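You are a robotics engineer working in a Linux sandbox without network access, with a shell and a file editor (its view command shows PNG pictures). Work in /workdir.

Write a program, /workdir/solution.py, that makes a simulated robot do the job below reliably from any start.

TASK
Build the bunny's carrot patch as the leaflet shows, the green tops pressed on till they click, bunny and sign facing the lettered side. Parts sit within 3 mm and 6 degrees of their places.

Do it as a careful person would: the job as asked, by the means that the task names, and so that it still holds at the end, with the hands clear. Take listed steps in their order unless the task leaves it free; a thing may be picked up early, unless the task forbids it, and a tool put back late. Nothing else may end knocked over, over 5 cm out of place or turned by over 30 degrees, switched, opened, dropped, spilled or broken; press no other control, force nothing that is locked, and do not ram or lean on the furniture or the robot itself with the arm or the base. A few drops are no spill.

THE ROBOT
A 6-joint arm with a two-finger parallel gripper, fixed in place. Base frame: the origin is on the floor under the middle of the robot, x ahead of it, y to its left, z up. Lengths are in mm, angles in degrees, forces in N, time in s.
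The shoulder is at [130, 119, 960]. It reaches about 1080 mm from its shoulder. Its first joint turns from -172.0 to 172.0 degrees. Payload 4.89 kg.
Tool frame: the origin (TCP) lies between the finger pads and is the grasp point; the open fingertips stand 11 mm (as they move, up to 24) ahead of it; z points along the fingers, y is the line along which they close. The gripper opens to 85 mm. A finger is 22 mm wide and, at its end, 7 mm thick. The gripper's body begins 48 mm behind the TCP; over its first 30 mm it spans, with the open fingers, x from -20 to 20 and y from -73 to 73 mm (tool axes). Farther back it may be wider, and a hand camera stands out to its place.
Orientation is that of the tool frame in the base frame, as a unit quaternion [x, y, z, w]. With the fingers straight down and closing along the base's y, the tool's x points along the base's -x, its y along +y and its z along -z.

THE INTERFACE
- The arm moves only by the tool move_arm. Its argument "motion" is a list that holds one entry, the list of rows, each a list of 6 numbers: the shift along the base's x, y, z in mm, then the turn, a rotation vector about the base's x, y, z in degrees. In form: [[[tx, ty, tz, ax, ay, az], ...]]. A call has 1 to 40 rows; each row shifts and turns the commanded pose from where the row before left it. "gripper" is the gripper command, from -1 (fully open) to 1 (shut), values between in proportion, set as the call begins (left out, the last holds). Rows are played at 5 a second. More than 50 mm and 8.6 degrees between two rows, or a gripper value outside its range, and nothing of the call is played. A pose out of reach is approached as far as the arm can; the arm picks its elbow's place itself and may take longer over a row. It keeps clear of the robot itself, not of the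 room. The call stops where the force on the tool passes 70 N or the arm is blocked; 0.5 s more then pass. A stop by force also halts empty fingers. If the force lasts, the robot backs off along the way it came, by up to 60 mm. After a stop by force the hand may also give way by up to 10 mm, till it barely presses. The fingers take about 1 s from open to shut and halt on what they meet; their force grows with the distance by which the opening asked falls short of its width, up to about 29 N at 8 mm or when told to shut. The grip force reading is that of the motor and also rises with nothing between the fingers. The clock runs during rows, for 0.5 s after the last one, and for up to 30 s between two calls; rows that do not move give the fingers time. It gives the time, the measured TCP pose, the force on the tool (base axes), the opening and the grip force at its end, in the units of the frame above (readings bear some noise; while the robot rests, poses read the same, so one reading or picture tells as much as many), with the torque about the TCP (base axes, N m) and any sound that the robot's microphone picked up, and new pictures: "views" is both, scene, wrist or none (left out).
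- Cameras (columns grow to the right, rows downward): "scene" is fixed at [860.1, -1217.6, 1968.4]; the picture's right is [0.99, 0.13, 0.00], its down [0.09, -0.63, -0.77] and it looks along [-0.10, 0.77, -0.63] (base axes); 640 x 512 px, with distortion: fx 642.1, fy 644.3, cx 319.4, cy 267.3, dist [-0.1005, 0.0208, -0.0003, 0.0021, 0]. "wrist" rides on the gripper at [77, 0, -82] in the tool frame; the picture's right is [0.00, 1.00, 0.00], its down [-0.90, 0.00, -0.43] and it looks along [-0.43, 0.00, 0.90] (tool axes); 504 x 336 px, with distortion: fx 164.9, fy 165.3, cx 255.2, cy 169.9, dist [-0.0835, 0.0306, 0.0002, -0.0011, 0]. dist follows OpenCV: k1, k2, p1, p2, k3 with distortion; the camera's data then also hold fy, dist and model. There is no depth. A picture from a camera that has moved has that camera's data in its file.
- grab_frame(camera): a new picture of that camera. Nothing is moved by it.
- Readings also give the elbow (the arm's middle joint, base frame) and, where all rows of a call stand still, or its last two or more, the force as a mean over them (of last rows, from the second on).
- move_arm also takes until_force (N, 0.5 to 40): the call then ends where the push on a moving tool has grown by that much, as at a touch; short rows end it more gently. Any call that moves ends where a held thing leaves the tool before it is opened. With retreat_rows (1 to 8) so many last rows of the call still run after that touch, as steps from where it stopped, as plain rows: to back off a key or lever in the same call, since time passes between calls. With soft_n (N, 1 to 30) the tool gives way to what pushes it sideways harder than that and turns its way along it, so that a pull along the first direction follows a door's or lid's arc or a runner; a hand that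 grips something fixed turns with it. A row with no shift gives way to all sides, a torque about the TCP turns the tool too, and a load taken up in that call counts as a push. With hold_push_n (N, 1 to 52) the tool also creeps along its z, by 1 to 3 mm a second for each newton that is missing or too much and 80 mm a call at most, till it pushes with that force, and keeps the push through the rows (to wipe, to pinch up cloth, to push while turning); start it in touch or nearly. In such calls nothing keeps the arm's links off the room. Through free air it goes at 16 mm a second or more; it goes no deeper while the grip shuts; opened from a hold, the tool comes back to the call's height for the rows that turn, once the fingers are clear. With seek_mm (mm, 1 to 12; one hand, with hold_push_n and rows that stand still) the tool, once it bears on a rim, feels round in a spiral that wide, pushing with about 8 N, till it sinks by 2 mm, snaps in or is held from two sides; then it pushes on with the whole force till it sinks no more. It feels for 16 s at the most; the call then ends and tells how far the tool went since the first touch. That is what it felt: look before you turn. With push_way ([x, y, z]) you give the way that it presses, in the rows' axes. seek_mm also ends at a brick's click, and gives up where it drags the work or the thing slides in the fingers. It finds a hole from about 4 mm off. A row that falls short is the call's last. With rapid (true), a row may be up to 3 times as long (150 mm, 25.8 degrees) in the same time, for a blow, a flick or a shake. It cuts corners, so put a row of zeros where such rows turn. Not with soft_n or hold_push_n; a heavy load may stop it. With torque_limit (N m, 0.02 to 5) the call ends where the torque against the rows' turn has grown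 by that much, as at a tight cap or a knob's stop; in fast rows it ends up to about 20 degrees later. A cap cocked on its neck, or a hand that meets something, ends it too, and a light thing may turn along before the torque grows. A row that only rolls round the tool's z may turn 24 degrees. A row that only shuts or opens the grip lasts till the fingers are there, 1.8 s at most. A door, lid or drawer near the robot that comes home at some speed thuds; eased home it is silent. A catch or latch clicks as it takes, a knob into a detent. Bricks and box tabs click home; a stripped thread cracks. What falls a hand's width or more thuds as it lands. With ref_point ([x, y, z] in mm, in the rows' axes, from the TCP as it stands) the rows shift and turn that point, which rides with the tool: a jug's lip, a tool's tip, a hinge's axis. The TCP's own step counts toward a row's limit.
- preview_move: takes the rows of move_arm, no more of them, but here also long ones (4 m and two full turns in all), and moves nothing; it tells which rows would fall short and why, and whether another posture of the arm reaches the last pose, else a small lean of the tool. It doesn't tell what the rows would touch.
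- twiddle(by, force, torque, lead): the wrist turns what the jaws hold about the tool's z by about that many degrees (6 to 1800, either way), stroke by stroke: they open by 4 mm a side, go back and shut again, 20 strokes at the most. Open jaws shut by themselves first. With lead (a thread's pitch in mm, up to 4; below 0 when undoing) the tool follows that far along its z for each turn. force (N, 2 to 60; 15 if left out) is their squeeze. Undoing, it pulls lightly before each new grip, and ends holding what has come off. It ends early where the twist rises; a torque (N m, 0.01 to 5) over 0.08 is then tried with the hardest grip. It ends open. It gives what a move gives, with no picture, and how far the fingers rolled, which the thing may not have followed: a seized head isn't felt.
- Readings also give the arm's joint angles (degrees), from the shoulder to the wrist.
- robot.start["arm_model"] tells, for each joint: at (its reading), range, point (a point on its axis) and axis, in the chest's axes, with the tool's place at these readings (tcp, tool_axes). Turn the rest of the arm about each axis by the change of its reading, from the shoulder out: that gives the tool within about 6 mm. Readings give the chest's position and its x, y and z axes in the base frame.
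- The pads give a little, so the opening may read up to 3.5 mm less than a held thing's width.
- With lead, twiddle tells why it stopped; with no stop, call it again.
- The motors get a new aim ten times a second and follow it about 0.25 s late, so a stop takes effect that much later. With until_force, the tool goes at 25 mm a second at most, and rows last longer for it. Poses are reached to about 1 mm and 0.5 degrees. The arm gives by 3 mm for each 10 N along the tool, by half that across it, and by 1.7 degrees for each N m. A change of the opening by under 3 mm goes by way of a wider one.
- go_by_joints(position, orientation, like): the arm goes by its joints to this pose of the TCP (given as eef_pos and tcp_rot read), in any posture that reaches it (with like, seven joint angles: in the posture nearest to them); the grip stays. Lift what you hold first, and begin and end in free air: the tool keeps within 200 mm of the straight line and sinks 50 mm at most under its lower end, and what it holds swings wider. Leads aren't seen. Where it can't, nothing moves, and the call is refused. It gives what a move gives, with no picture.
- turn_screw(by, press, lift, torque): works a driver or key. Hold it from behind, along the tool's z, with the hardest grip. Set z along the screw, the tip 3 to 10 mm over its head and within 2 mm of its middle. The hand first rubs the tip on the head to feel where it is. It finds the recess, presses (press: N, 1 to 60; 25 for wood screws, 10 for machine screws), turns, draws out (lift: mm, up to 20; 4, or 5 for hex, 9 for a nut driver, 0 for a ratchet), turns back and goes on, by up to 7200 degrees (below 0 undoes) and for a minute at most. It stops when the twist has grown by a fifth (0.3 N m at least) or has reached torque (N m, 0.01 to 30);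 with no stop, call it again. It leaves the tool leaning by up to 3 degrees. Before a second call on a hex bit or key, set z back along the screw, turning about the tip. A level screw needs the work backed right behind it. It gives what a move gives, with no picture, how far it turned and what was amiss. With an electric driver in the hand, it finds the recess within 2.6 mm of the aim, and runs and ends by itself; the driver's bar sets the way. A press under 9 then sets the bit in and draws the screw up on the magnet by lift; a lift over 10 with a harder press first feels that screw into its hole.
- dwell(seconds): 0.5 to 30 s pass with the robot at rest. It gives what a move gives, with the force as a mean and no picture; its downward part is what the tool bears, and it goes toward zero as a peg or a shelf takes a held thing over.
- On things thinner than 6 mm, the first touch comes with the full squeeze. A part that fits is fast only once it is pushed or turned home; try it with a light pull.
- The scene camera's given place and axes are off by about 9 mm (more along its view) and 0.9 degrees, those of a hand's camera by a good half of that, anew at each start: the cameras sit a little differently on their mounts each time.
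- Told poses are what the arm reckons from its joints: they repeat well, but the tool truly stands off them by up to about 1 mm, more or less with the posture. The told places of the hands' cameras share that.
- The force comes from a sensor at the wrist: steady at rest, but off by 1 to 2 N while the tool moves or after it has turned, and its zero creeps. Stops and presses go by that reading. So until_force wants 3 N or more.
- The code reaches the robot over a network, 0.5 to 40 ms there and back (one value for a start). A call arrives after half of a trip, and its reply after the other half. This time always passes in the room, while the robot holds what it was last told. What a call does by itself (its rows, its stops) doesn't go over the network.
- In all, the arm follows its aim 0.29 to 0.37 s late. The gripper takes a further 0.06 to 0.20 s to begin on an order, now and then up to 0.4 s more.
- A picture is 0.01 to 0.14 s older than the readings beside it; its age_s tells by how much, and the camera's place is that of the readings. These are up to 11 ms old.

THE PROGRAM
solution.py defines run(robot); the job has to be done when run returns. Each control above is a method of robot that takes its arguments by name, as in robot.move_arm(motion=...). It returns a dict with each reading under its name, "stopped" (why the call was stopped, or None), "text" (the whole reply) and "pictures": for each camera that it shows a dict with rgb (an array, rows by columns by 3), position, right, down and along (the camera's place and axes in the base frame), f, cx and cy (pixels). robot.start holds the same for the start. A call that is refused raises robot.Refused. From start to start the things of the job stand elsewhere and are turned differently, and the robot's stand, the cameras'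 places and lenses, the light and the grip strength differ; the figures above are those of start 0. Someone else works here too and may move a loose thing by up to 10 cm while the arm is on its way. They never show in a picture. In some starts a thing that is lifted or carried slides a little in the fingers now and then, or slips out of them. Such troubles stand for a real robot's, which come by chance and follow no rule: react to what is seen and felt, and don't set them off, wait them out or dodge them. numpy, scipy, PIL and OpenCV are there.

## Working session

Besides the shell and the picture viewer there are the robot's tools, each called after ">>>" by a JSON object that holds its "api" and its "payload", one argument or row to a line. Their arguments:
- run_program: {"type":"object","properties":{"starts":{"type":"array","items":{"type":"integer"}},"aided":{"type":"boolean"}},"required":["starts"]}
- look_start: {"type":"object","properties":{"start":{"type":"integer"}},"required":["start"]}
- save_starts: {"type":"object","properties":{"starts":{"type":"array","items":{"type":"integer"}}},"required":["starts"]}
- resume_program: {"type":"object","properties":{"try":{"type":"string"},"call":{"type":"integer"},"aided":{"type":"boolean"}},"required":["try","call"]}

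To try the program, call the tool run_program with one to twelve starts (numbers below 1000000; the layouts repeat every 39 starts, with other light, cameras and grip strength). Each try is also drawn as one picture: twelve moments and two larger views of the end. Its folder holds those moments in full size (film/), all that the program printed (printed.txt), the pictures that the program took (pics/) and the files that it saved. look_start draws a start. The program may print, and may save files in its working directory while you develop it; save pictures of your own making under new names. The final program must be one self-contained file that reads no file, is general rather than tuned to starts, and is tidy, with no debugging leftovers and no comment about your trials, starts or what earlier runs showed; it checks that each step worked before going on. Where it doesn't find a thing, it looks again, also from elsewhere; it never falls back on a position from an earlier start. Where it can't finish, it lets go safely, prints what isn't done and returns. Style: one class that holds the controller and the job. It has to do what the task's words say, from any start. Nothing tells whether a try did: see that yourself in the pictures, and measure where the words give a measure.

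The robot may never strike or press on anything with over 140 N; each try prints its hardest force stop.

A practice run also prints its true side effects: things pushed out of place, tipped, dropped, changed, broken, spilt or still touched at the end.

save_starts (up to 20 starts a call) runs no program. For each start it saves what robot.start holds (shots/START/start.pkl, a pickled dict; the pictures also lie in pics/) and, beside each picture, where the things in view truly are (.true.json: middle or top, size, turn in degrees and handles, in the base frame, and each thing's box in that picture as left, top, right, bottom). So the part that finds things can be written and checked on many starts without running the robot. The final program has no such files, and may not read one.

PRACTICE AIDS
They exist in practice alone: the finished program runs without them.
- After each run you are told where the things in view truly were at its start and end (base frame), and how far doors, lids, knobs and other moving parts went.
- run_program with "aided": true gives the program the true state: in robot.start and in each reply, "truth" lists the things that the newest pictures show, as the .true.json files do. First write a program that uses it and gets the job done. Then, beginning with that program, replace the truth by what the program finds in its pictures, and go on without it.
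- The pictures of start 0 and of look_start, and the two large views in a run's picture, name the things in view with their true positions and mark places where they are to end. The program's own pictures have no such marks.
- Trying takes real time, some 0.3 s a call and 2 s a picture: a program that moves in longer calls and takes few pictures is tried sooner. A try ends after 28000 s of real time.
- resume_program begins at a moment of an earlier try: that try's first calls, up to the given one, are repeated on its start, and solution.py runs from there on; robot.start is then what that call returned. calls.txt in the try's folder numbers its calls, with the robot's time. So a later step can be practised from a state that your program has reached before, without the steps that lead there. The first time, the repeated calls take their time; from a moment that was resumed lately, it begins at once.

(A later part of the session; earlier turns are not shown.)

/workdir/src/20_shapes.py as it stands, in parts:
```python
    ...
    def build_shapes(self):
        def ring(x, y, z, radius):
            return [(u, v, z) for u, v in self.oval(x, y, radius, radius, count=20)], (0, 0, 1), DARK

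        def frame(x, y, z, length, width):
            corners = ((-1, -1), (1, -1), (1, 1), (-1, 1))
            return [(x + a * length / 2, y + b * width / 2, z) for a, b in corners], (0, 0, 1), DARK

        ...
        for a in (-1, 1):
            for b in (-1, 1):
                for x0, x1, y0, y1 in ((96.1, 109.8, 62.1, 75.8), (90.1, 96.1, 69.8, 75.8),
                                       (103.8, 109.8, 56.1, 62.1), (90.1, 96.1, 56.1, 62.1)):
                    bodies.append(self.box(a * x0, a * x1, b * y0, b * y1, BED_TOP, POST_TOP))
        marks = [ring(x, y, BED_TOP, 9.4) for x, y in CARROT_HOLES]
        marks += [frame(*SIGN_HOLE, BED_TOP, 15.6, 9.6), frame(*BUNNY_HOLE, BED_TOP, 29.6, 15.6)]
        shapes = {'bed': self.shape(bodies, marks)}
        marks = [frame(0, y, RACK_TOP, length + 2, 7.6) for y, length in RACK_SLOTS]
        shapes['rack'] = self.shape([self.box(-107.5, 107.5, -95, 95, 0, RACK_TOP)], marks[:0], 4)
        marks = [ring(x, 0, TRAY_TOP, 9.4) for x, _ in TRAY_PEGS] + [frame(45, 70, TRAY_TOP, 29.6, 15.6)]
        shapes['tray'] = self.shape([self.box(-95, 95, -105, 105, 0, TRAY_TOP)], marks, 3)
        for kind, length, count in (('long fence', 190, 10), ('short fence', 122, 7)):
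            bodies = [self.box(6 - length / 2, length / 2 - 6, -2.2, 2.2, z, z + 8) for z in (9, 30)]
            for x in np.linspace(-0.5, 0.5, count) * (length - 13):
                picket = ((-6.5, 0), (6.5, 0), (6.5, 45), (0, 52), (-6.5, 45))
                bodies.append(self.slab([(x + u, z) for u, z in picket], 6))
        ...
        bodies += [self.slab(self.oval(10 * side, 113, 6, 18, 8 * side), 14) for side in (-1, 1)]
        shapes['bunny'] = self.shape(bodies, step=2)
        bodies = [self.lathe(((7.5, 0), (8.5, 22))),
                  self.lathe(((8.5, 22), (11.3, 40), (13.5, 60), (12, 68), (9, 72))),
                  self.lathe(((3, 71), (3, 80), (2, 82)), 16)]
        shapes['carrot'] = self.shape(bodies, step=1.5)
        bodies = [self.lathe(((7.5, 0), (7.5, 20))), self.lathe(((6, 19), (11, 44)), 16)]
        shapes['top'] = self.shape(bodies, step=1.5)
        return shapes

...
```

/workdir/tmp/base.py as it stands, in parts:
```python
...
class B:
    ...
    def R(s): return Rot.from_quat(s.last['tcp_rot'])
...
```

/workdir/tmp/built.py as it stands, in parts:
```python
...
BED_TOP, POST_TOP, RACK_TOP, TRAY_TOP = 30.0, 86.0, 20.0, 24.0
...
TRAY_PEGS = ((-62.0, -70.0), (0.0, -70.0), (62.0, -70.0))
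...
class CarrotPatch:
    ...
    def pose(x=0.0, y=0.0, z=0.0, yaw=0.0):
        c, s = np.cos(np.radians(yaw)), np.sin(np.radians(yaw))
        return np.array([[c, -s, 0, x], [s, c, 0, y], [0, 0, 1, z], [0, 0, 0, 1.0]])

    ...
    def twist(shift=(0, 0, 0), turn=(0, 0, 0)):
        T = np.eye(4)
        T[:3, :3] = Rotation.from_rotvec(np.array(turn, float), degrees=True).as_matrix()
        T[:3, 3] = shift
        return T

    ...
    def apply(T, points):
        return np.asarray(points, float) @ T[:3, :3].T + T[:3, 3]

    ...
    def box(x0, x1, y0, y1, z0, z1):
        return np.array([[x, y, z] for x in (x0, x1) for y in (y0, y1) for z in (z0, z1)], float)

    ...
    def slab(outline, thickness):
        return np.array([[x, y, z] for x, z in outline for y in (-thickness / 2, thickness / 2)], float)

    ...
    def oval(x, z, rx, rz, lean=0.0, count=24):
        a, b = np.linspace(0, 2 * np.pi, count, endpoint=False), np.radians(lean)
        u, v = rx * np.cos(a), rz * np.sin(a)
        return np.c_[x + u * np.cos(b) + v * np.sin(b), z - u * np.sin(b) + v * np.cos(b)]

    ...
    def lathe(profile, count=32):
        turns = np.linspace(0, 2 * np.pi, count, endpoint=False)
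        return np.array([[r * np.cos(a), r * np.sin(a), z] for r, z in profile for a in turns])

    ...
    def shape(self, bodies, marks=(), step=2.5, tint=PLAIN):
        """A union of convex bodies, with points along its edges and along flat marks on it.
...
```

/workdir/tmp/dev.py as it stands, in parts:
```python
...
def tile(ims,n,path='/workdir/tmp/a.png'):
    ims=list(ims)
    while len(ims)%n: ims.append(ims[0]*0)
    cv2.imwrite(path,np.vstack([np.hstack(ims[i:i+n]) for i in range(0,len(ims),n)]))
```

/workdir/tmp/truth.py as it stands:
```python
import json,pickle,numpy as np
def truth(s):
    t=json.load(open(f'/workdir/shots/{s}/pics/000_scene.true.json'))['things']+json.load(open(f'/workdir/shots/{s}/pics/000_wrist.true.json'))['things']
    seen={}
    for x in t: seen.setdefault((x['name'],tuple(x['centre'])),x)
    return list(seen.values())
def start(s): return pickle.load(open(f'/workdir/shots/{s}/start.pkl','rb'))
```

```bash
cd /workdir; cat solution.py; ls runs runs/006_start18; python3 -c "
import sys; sys.path.insert(0,'tmp')
from truth import *
import json
for t in truth(18): print(t)
s=start(18); print({k:(v if k not in ('pictures','truth') else None) for k,v in s.items()})
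"
```

```text
import numpy as np, pickle, cv2
from scipy.spatial.transform import Rotation as Rot
class B:
    def __init__(s, robot):
        s.r=robot; s.last=robot.start; s.shots=[]; s.yaw=0
    @property
    def p(s): return np.array(s.last['eef_pos'],float)
    @property
    def R(s): return Rot.from_quat(s.last['tcp_rot'])
    def go(s,p,R=None,views=None,step=45,tag='',**kw):
        R=s.R if R is None else R
        d=np.array(p,float)-s.p; rv=(R*s.R.inv()).as_rotvec(degrees=True)
        n=int(max(1,np.ceil(np.linalg.norm(d)/step),np.ceil(np.linalg.norm(rv)/8)))
        rows=[[*map(float,d/n),*map(float,rv/n)]]*n
        while rows:
            k=dict(kw)
            if views and len(rows)<=38: k['views']=views
            s.last=s.r.move_arm(motion=[rows[:38]+[[0]*6]*2],**k); rows=rows[38:]
            if s.last['stopped']: break
        print('go',tag,np.round(p,1),s.last['eef_pos'],s.last['stopped'],s.last['wrist_force'],s.last['wrist_torque'],s.last['width'])
        if views: s.keep(s.last,tag)
        return s.last
    def keep(s,o,tag=''):
        s.shots.append({**o,'tag':tag}); print('shot',len(s.shots)-1,tag)
        pickle.dump(s.shots,open('shots.pkl','wb'))
    def grip(s,w,views=None,tag=''):
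        s.last=s.r.move_arm(motion=[[[0]*6]*6],gripper=1-2*w/85,**({'views':views} if views else {}))
        print('grip',w,s.last['width'],s.last['grip_force'],s.last['wrist_force'],s.last['eef_pos'])
        if views: s.keep(s.last,tag)
    def over(s,p,yaw,safe=950,pitch=0,views='wrist',tag='',**kw):
        if np.linalg.norm(s.p[:2]-np.array(p[:2]))>3 or abs(yaw-s.yaw)>1 or pitch:
            if s.p[2]<safe-3: s.go([s.p[0],s.p[1],safe])
            if abs(yaw-s.yaw)>150: s.go(s.p,down((yaw+s.yaw)/2))
            s.go([p[0],p[1],max(p[2],safe)],down(yaw,pitch))
        s.yaw=yaw
        s.go(p,down(yaw,pitch),views=views,tag=tag,**kw)
def down(yaw,pitch=0):
    return Rot.from_euler('z',yaw,degrees=True)*Rot.from_euler('y',-pitch,degrees=True)*Rot.from_quat([0,1,0,0])
def off(c,yaw,d,z): return [c[0]+d*np.cos(np.radians(yaw)),c[1]+d*np.sin(np.radians(yaw)),z]
def run(robot):
    b=B(robot)
    bed=[505,-306]
    for yaw in (93,3,-87,-177):
        b.over(off(bed,yaw,20,900),yaw,tag='bed',views='both')
    b.over([470,-306,930],3,pitch=20,tag='bed')
    b.go([470,-306,950],down(3))
    # fences
    f=[392,25]
    b.over(off(f,-29,-20,815),-29,tag='short side')
    b.over(off(f,-29,25,815),-29,tag='short side')
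    f=[523,-48]
    b.over(off(f,-209,-20,815),-180,tag='long side')
    b.over(off(f,-119,0,850),-119,tag='long hover',gripper=0.3)
    b.over(off(f,-119,0,795),-119,tag='long pre',until_force=10)
    b.grip(0,'both','long held')
    b.go(off(f,-119,0,880),views='both',tag='long up')
    b.go(off(f,-119,0,800)); b.go(off(f,-119,0,792),until_force=6,step=3); b.grip(30)
    f=[392,25]
    b.over(off(f,-119,0,795),-119,tag='short pre')
    b.grip(0,'wrist','short held')
    b.go(off(f,-119,0,880),views='both',tag='short up')
    b.go(off(f,-119,0,800)); b.go(off(f,-119,0,792),until_force=6,step=3); b.grip(30)
    b.go(off(f,-119,0,950),gripper=-1)
    # bunny, front faces -23
    f=[376,-367]
    b.over(off(f,157,-20,890),157-360,tag='bunny front')
    b.over(off(f,157,0,845),157-360,tag='bunny front')
    b.over(off(f,157,25,845),157-360,tag='bunny front')
    b.over(off(f,-23,0,845),-23,tag='bunny back')
    b.over(off(f,67,0,900),67,tag='bunny edge',gripper=0)
    b.over(off(f,67,0,840),67,tag='bunny pre',until_force=10)
    b.grip(0,'both','bunny held')
    b.go(off(f,67,0,880),views='both',tag='bunny up')
    b.go(off(f,67,0,845)); b.go(off(f,67,0,836),until_force=4,step=2); b.grip(42,'wrist','bunny down')
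    b.go(off(f,67,0,950)); b.grip(85)
    # sign
    f=[546,-526]
    b.over(off(f,-1,-15,900),-1,tag='sign front')
    b.over(off(f,-1,0,870),-1,tag='sign front')
    b.over(off(f,-91,0,910),-91,tag='sign edge',gripper=0)
    b.over(off(f,-91,0,872),-91,tag='sign pre',until_force=10)
    b.grip(0,'wrist','sign held')
    b.go(off(f,-91,0,930),views='both',tag='sign up')
    b.go(off(f,-91,0,880)); b.go(off(f,-91,0,868),until_force=6,step=2); b.grip(42)
    b.go(off(f,-91,0,950))
    # top
    f=[405,-570]
    b.over(off(f,-1,0,840),-1,tag='top hover')
    b.over(off(f,-1,77,815),-1,tag='top above')
    b.over(off(f,-1,0,792),-1,tag='top pre',until_force=10)
    b.grip(0,'wrist','top held')
    b.go(off(f,-1,0,830),views='both',tag='top up',step=10)
    b.go(off(f,-1,0,803)); b.go(off(f,-1,0,788),until_force=6,step=2); b.grip(42,'wrist','top down')
    b.go(off(f,-1,0,950)); b.grip(60)
    # carrot
    f=[563,-733]
    b.over(off(f,-50,0,860),-50,tag='carrot hover')
    b.over(off(f,-50,0,812),-50,tag='carrot pre',until_force=10)
    b.grip(0,'wrist','carrot held')
    b.go(off(f,-50,0,860),views='both',tag='carrot up',step=10)
    b.go(b.p,down(-50,40),views='both',tag='carrot tilt')
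    b.go(b.p,down(-50))
    b.go(off(f,-50,0,817)); b.go(off(f,-50,0,808),until_force=4,step=2); b.grip(60,'wrist','carrot down')
    b.go(off(f,-50,0,900),views='wrist')
    b.go([480,-400,960],down(-40,90),views='both',tag='side')
    b.grip(85,'both');b.grip(0,'both')
    b.go([480,-400,960],down(-40,90)*Rot.from_euler('z',90,degrees=True),views='both',tag='side')
    b.grip(85,'both')
    print(robot.preview_move(motion=[[[600,-300,0,0,0,0]]]))
    o=robot.move_arm(motion=[[[-20,0,30,0,0,0]]*30]); print(o['text'],o['stopped'])
runs:
002_start1
004_start2
005_start5
006_start18

runs/006_start18:
calls.txt
film
film.png
pics
printed.txt
shots.pkl
solution.py
{'name': 'garden bed', 'centre': [505.0, -306.0, 783.0], 'size': [226.0, 158.0, 86.0], 'yaw': -87.0, 'tilt': 0, 'foot_top_z': [740.0, 826.0], 'box': [277, 211, 395, 334]}
{'name': 'short picket fence', 'centre': [392.0, 25.0, 772.0], 'size': [122.0, 6.0, 52.0], 'yaw': -119.0, 'tilt': 0, 'foot_top_z': [746.0, 798.0], 'box': [233, 170, 254, 211]}
{'name': 'short picket fence', 'centre': [435.0, 1.0, 772.0], 'size': [122.0, 6.0, 52.0], 'yaw': -119.0, 'tilt': 0, 'foot_top_z': [746.0, 798.0], 'box': [254, 173, 273, 214]}
{'name': 'long picket fence', 'centre': [479.0, -24.0, 772.0], 'size': [190.0, 6.0, 52.0], 'yaw': -119.0, 'tilt': 0, 'foot_top_z': [746.0, 798.0], 'box': [271, 167, 296, 225]}
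{'name': 'long picket fence', 'centre': [523.0, -48.0, 772.0], 'size': [190.0, 6.0, 52.0], 'yaw': -119.0, 'tilt': 0, 'foot_top_z': [746.0, 798.0], 'box': [294, 170, 316, 229]}
{'name': 'wooden carrot', 'centre': [628.0, -191.0, 781.0], 'size': [27.0, 27.0, 82.0], 'yaw': -61.0, 'tilt': 0, 'foot_top_z': [740.0, 822.0], 'box': [366, 207, 378, 240]}
{'name': 'wooden carrot', 'centre': [634.0, -530.0, 781.0], 'size': [27.0, 27.0, 82.0], 'yaw': -161.0, 'tilt': 0, 'foot_top_z': [740.0, 822.0], 'box': [438, 320, 456, 356]}
{'name': 'wooden carrot', 'centre': [563.0, -733.0, 781.0], 'size': [27.0, 27.0, 82.0], 'yaw': 148.0, 'tilt': 0, 'foot_top_z': [740.0, 822.0], 'box': [455, 436, 480, 473]}
{'name': 'wooden bunny', 'centre': [376.0, -367.0, 805.0], 'size': [46.0, 14.0, 131.0], 'yaw': 67.0, 'tilt': 0, 'foot_top_z': [740.0, 871.0], 'box': [266, 260, 281, 325]}
{'name': 'carrot sign', 'centre': [546.0, -526.0, 811.0], 'size': [58.0, 8.0, 130.0], 'yaw': -91.0, 'tilt': 0, 'foot_top_z': [746.0, 876.0], 'box': [392, 295, 413, 359]}
{'name': 'carrot top', 'centre': [406.0, -508.0, 787.0], 'size': [22.0, 23.0, 47.0], 'yaw': -91.0, 'tilt': 0, 'foot_top_z': [764.0, 811.0], 'box': [306, 341, 319, 369]}
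{'name': 'carrot top', 'centre': [405.0, -570.0, 787.0], 'size': [22.0, 23.0, 47.0], 'yaw': -91.0, 'tilt': 0, 'foot_top_z': [764.0, 811.0], 'box': [317, 371, 331, 399]}
{'name': 'carrot top', 'centre': [404.0, -632.0, 787.0], 'size': [22.0, 23.0, 47.0], 'yaw': -91.0, 'tilt': 0, 'foot_top_z': [764.0, 811.0], 'box': [328, 404, 343, 433]}
{'name': 'leaflet', 'centre': [785.0, -295.0, 873.0], 'size': [420.0, 193.0, 265.0], 'yaw': -90.0, 'tilt': 0, 'foot_top_z': [740.0, 1005.0], 'box': [378, 92, 580, 336]}
{'name': 'parts holder', 'centre': [475.0, -570.0, 756.0], 'size': [190.0, 210.0, 33.0], 'yaw': -91.0, 'tilt': 0, 'foot_top_z': [740.0, 773.0], 'box': [287, 331, 453, 463]}
{'stopped': None, 'text': 'clock: 0.0\neef_pos: [503.8, -364.2, 1079.2]\ntcp_rot: [0.0, 1.0, 0.0, 0.0]\nwrist_force: [0.0, 0.0, 0.0]\nwrist_torque: [0.0, 0.0, 0.0]\nwidth: 85.2\ngrip_force: 0.0\njoint angles: [-52.9, 9.6, 0.0, 88.9, 98.5, 90.0, -52.9]\nelbow: [107.9, -51.9, 1379.0]\nchest position: [-0.0, -0.1, 960.1]\nchest axes: [[1.0, 0.0, 0.0], [0.0, 1.0, 0.0], [0.0, 0.0, 1.0]]', 'clock': 0.0, 'eef_pos': [503.8, -364.2, 1079.2], 'tcp_rot': [0.0, 1.0, 0.0, 0.0], 'wrist_force': [0.0, 0.0, 0.0], 'wrist_torque': [0.0, 0.0, 0.0], 'width': 85.2, 'grip_force': 0.0, 'joint angles': [-52.9, 9.6, 0.0, 88.9, 98.5, 90.0, -52.9], 'elbow': [107.9, -51.9, 1379.0], 'chest position': [-0.0, -0.1, 960.1], 'chest axes': [[1.0, 0.0, 0.0], [0.0, 1.0, 0.0], [0.0, 0.0, 1.0]], 'pictures': None, 'arm_model': {'at': [-52.87, 9.57, 0.0, 88.9, 98.48, 90.01, -52.86], 'range': [[-170.0, 170.0], [-95.0, 112.0], [0.0, 0.0], [2.0, 164.0], [-66.0, 273.0], [-170.0, 170.0], [-175.0, 175.0]], 'point': [[60.0, 0.0, 0.0], [170.0, 83.3, 0.0], [170.0, 83.3, 0.0], [108.2, -52.1, 419.1], [342.3, -361.2, 361.3], [443.5, -284.6, 361.3], [503.9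, -364.3, 261.3]], 'axis': [[0.0, 0.0, 1.0], [0.7973, 0.6036, 0.0], [0.0, 0.0, 0.0], [0.7973, 0.6036, 0.0], [-0.7973, -0.6036, 0.0], [-0.6036, 0.7973, -0.0001], [-0.0001, -0.0001, -1.0]], 'slides': [False, False, False, False, False, False, False], 'tcp': [503.9, -364.3, 119.3], 'tool_axes': [[-1.0, 0.0003, 0.0001], [0.0003, 1.0, -0.0001], [-0.0001, -0.0001, -1.0]]}}
```

View /workdir/start0/pics/000_scene.png

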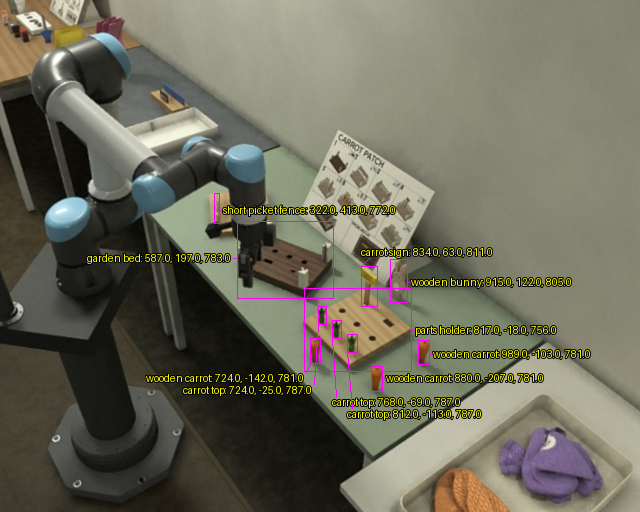

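```bash
cd /workdir; python3 - <<'E'
import re
p='src/20_shapes.py'; s=open(p).read()
a=s.index("        marks = [frame(0, y, RACK_TOP"); b=s.index("        return shapes")
s=s[:a]+'''        shapes['rack'] = self.shape([self.box(-107.5, 107.5, -95, 95, 0, RACK_TOP)], step=4)
        marks = [ring(x, 0, TRAY_TOP, 9.4) for x, _ in TRAY_PEGS] + [frame(45, 70, TRAY_TOP, 29.6, 15.6)]
        shapes['tray'] = self.shape([self.box(-95, 95, -105, 105, 0, TRAY_TOP)], marks, 3)
        for kind, length, count in (('long fence', 190, 10), ('short fence', 122, 7)):
            bodies = [self.box(6 - length / 2, length / 2 - 6, -1.9, 1.9, z, z + 8) for z in (9.1, 29.5)]
            for x in np.linspace(-0.5, 0.5, count) * (length - 12.9):
                picket = ((-6.45, 0), (6.45, 0), (6.45, 45.4), (0, 52.2), (-6.45, 45.4))
                bodies.append(self.slab([(x + u, z) for u, z in picket], 5.7))
            shapes[kind] = self.shape(bodies, step=2)
        shapes['sign'] = self.shape([self.box(-7, 7, -4, 4, 0, 101), self.box(-29, 29, -4, 4, 100, 130)], step=2)
        bodies = [self.box(-13.8, 13.8, -7, 7, 0, 40), self.slab(self.oval(0, 50, 22.5, 25.6), 14),
                  self.slab(self.oval(0, 84.3, 16.8, 15.2), 14)]
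        bodies += [self.slab(self.oval(9.5 * side, 112.2, 5.9, 19.1, 10.2 * side), 13) for side in (-1, 1)]
        shapes['bunny'] = self.shape(bodies, step=2)
        bodies = [self.lathe(((7.9, 0), (8.6, 22))),
                  self.lathe(((8.6, 22), (10.2, 32), (11.6, 42), (12.6, 52), (13.2, 61), (13, 67), (9.2, 73))),
                  self.lathe(((3, 72), (3, 79.5), (1.7, 82)), 16)]
        shapes['carrot'] = self.shape(bodies, step=1.5)
        leaf = self.lathe(((2.6, 0), (3.3, 11), (3.0, 22), (0.6, 31.5)), 10)
        bodies = [self.apply(self.pose(yaw=yaw) @ self.twist((1.9, 0, 17), (0, 17.6, 0)), leaf)
                  for yaw in range(0, 360, 72)]
        shapes['top'] = self.shape([self.lathe(((7.5, 0), (7.5, 19.7)))] + bodies, step=1.5)
'''+s[b:]
open(p,'w').write(s)
E
cat > tmp/lay.py <<'E'
from dev import *
ims=[]
col={'garden bed':(40,60,120),'parts holder':(80,180,220),'leaflet':(200,200,200),'wooden carrot':(0,100,255),'wooden bunny':(255,0,255),'carrot sign':(0,255,255),'carrot top':(0,200,0)}
for s in range(39):
    im=np.full((400,230,3),40,np.uint8)
    P=lambda x,y:(int((x-100)*.2),int(200-y*.2))
    cv2.circle(im,P(60,0),int(915*.2),(90,90,90))
    for t in truth(s):
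        c=t['centre'];sx,sy=t['size'][:2];a=np.radians(t['yaw']);R=np.array([[np.cos(a),-np.sin(a)],[np.sin(a),np.cos(a)]])
        q=np.array([[-sx,-sy],[sx,-sy],[sx,sy],[-sx,sy]])/2@R.T+c[:2]
        cv2.polylines(im,[np.array([P(*u) for u in q])],True,col.get(t['name'],(255,255,255)))
        if t['name'] in('garden bed','wooden bunny'): cv2.line(im,P(*c[:2]),P(*(c[:2]+R@[0,-90 if t['name']=='garden bed' else -40])),col[t['name']])
    st=start(s); cv2.circle(im,P(*st['eef_pos'][:2]),3,(255,255,0),-1)
    cv2.putText(im,str(s),(5,15),0,.5,(255,255,255))
    ims.append(im)
tile(ims,10)
for s in range(39):
    st=start(s); print(s,st['eef_pos'],st['tcp_rot'],st['pictures']['scene']['position'],[ (t['centre'][:2],t['yaw']) for t in truth(s) if t['name']=='leaflet'])
E
python3 tmp/lay.py
```

```text
0 [579.9, -149.3, 1029.9] [0.0, 1.0, 0.0, 0.0] [  860.1 -1217.6  1968.4] []
1 [241.8, -361.5, 1018.4] [0.0, 1.0, 0.0, 0.0] [ 257.2   76.1 1658.3] []
2 [495.6, -338.2, 1062.3] [0.0, 1.0, 0.0, 0.0] [ 216.5 -985.1 1541.5] [([783.0, -371.0], -91.0)]
3 [469.2, -162.6, 996.7] [0.001, 1.0, 0.0, 0.0] [   45.9 -1230.5  1642. ] []
4 [214.9, -595.1, 1025.3] [0.0, 1.0, 0.0, -0.001] [  204.3 -1021.1  1480.7] []
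5 [480.5, -361.9, 1097.0] [0.0, 1.0, 0.0, 0.0] [ -32.6 -946.8 1454.1] [([731.0, -281.0], -89.0)]
6 [192.1, -525.5, 1092.9] [-0.001, 1.0, -0.002, -0.001] [  32.   699.3 1607.8] []
7 [261.7, -493.4, 1052.4] [0.0, 1.0, 0.0, 0.0] [ 254.3  326.8 1434.6] []
8 [519.7, -284.6, 1015.2] [0.0, 1.0, 0.0, 0.0] [    3.7 -1080.3  1841.8] [([874.0, -330.0], -90.0)]
9 [550.6, -336.0, 1066.4] [0.0, 1.0, 0.0, 0.0] [ 207.7 -961.7 1649.5] [([734.0, -405.0], -90.0)]
10 [272.2, -354.7, 1008.5] [0.0, 1.0, 0.0, 0.0] [ 212.  -759.6 1615.6] []
11 [359.3, -426.2, 1077.4] [0.0, 1.0, 0.0, 0.0] [  146.8 -1019.2  1519.2] [([727.0, -368.0], -90.0)]
12 [625.0, -2.1, 1001.9] [0.0, 1.0, 0.0, 0.0] [    4.9 -1202.2  2284.1] [([762.0, -320.0], -86.0)]
13 [417.0, -487.3, 1021.2] [0.0, 1.0, 0.0, 0.0] [-134.4 -947.1 1219. ] [([779.0, -324.0], -93.0)]
14 [331.6, -357.0, 1042.8] [0.0, 1.0, 0.0, 0.0] [   22.6 -1050.2  1542.8] []
15 [403.6, -374.1, 1013.8] [0.0, 1.0, 0.0, 0.0] [  -56.9 -1271.9  1597.6] [([770.0, -297.0], -92.0)]
16 [394.9, -492.0, 1045.1] [0.0, 1.0, 0.0, 0.0] [ -59.  -855.7 1371.8] []
17 [574.4, -237.6, 994.7] [0.0, 1.0, 0.0, 0.0] [  31.  -853.9 1667.1] [([735.0, -445.0], -90.0)]
18 [503.8, -364.2, 1079.2] [0.0, 1.0, 0.0, 0.0] [  255.6 -1023.   1452. ] [([785.0, -295.0], -90.0)]
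19 [455.3, -325.7, 998.1] [0.0, 1.0, 0.0, 0.0] [ 146.3 -821.2 1658.8] [([733.0, -354.0], -91.0)]
20 [529.4, 80.9, 1060.0] [0.001, 1.0, 0.0, 0.0] [ 175.  -850.8 1638.4] []
21 [208.7, -393.4, 1055.1] [-0.001, 1.0, 0.0, 0.0] [ 290.5 -745.3 1675.1] []
22 [414.0, -378.4, 1015.5] [0.0, 1.0, -0.001, 0.0] [ 122.5 -860.5 1649.2] [([782.0, -379.0], -90.0)]
23 [382.9, -323.8, 1018.3] [0.0, 1.0, 0.0, 0.0] [   67.1 -1037.4  1950.8] []
24 [504.8, -260.1, 1080.7] [0.001, 1.0, 0.0, 0.0] [   29.9 -1157.   1475.8] [([785.0, -395.0], -90.0)]
25 [346.8, -509.9, 1016.3] [0.0, 1.0, 0.0, 0.0] [   13.9 -1495.3  1535.6] [([722.0, -443.0], -91.0)]
26 [85.8, -512.7, 1071.3] [0.0, 1.0, 0.0, 0.0] [  -58.3 -1181.1  1836.3] []
27 [274.0, -506.8, 1040.9] [0.0, 1.0, 0.0, 0.0] [ -71.2  637.8 1591.2] []
28 [339.3, -543.0, 1061.0] [0.0, 1.0, 0.0, 0.0] [ 202.2  357.4 1505.7] []
29 [506.4, -121.7, 1073.6] [0.0, 1.0, 0.0, 0.0] [  32.4 -976.3 1507.6] [([785.0, -295.0], -90.0)]
30 [378.6, 215.5, 1042.1] [0.0, 1.0, 0.0, 0.001] [ 300.5 -626.5 1488.4] []
31 [313.0, -323.2, 1041.9] [0.0, 1.0, 0.0, 0.0] [  264.4 -1037.5  1472.1] []
32 [470.2, -289.1, 1068.7] [0.001, 1.0, 0.0, 0.0] [  -34.9 -1243.9  1696.9] [([735.0, -345.0], -90.0)]
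33 [508.9, -129.4, 1090.9] [0.0, 1.0, -0.001, 0.001] [ 234.5 -780.7 1611.7] []
34 [539.3, -178.2, 1014.9] [0.0, 1.0, 0.0, 0.0] [ 324.1  409.6 1368.6] [([835.0, -345.0], -90.0)]
35 [161.0, -425.2, 1061.4] [0.0, 1.0, 0.0, 0.0] [ 179.5  425.7 1398.7] []
36 [320.8, -442.0, 1099.1] [0.0, 1.0, 0.0, 0.0] [   73.6 -1274.   1670. ] []
37 [586.0, -175.2, 1047.5] [0.0, 1.0, 0.0, 0.0] [ -199.3 -1325.2  1690.2] [([698.0, -428.0], -88.0)]
38 [338.6, -496.2, 1081.6] [0.0, 1.0, 0.0, 0.0] [  299.9 -1109.9  1595.5] []
```

View /workdir/tmp/a.png

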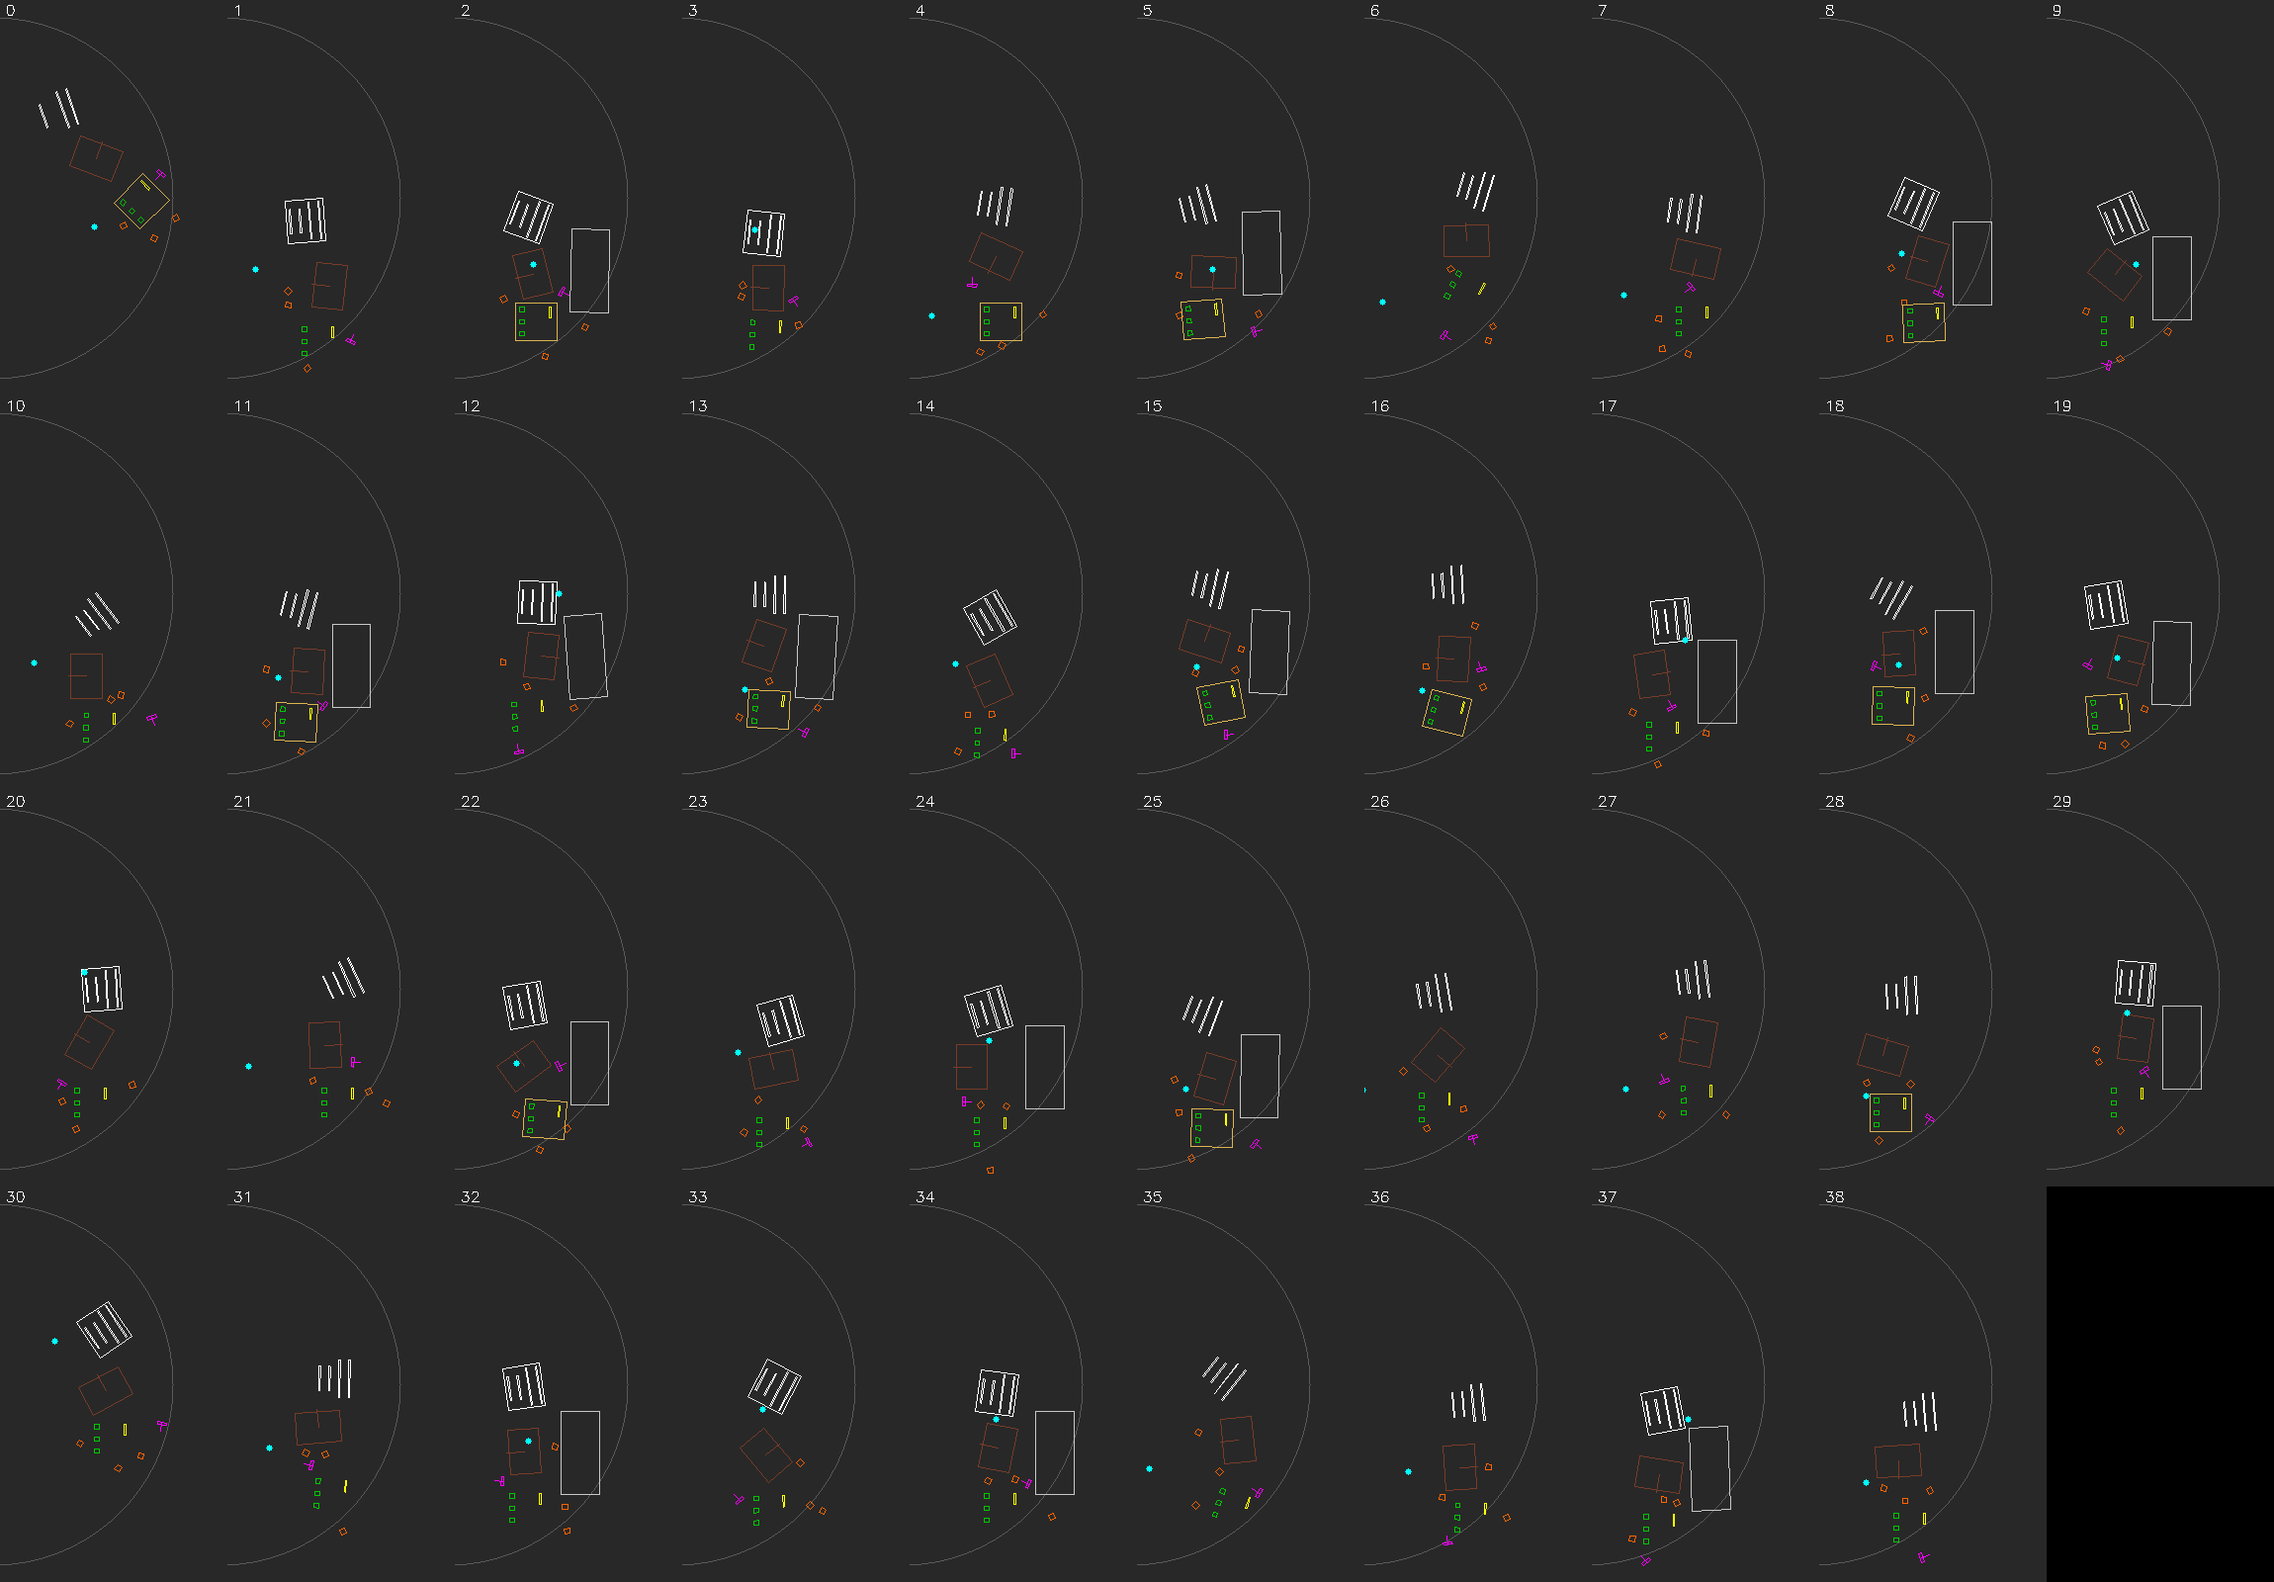

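```bash
cd /workdir; cat > tmp/m.py <<'E'
from dev import *
ims=[]
for s in (0,2,5,8,9,12,15,17,18,19,22,24,29,32,34,37):
    im=start(s)['pictures']['wrist']['rgb'][::-1,::-1,::-1].copy(); cv2.putText(im,str(s),(5,20),0,.6,(0,255,255),2); ims.append(im)
tile(ims,4)
E
python3 tmp/m.py
```

```text
(no output)
```

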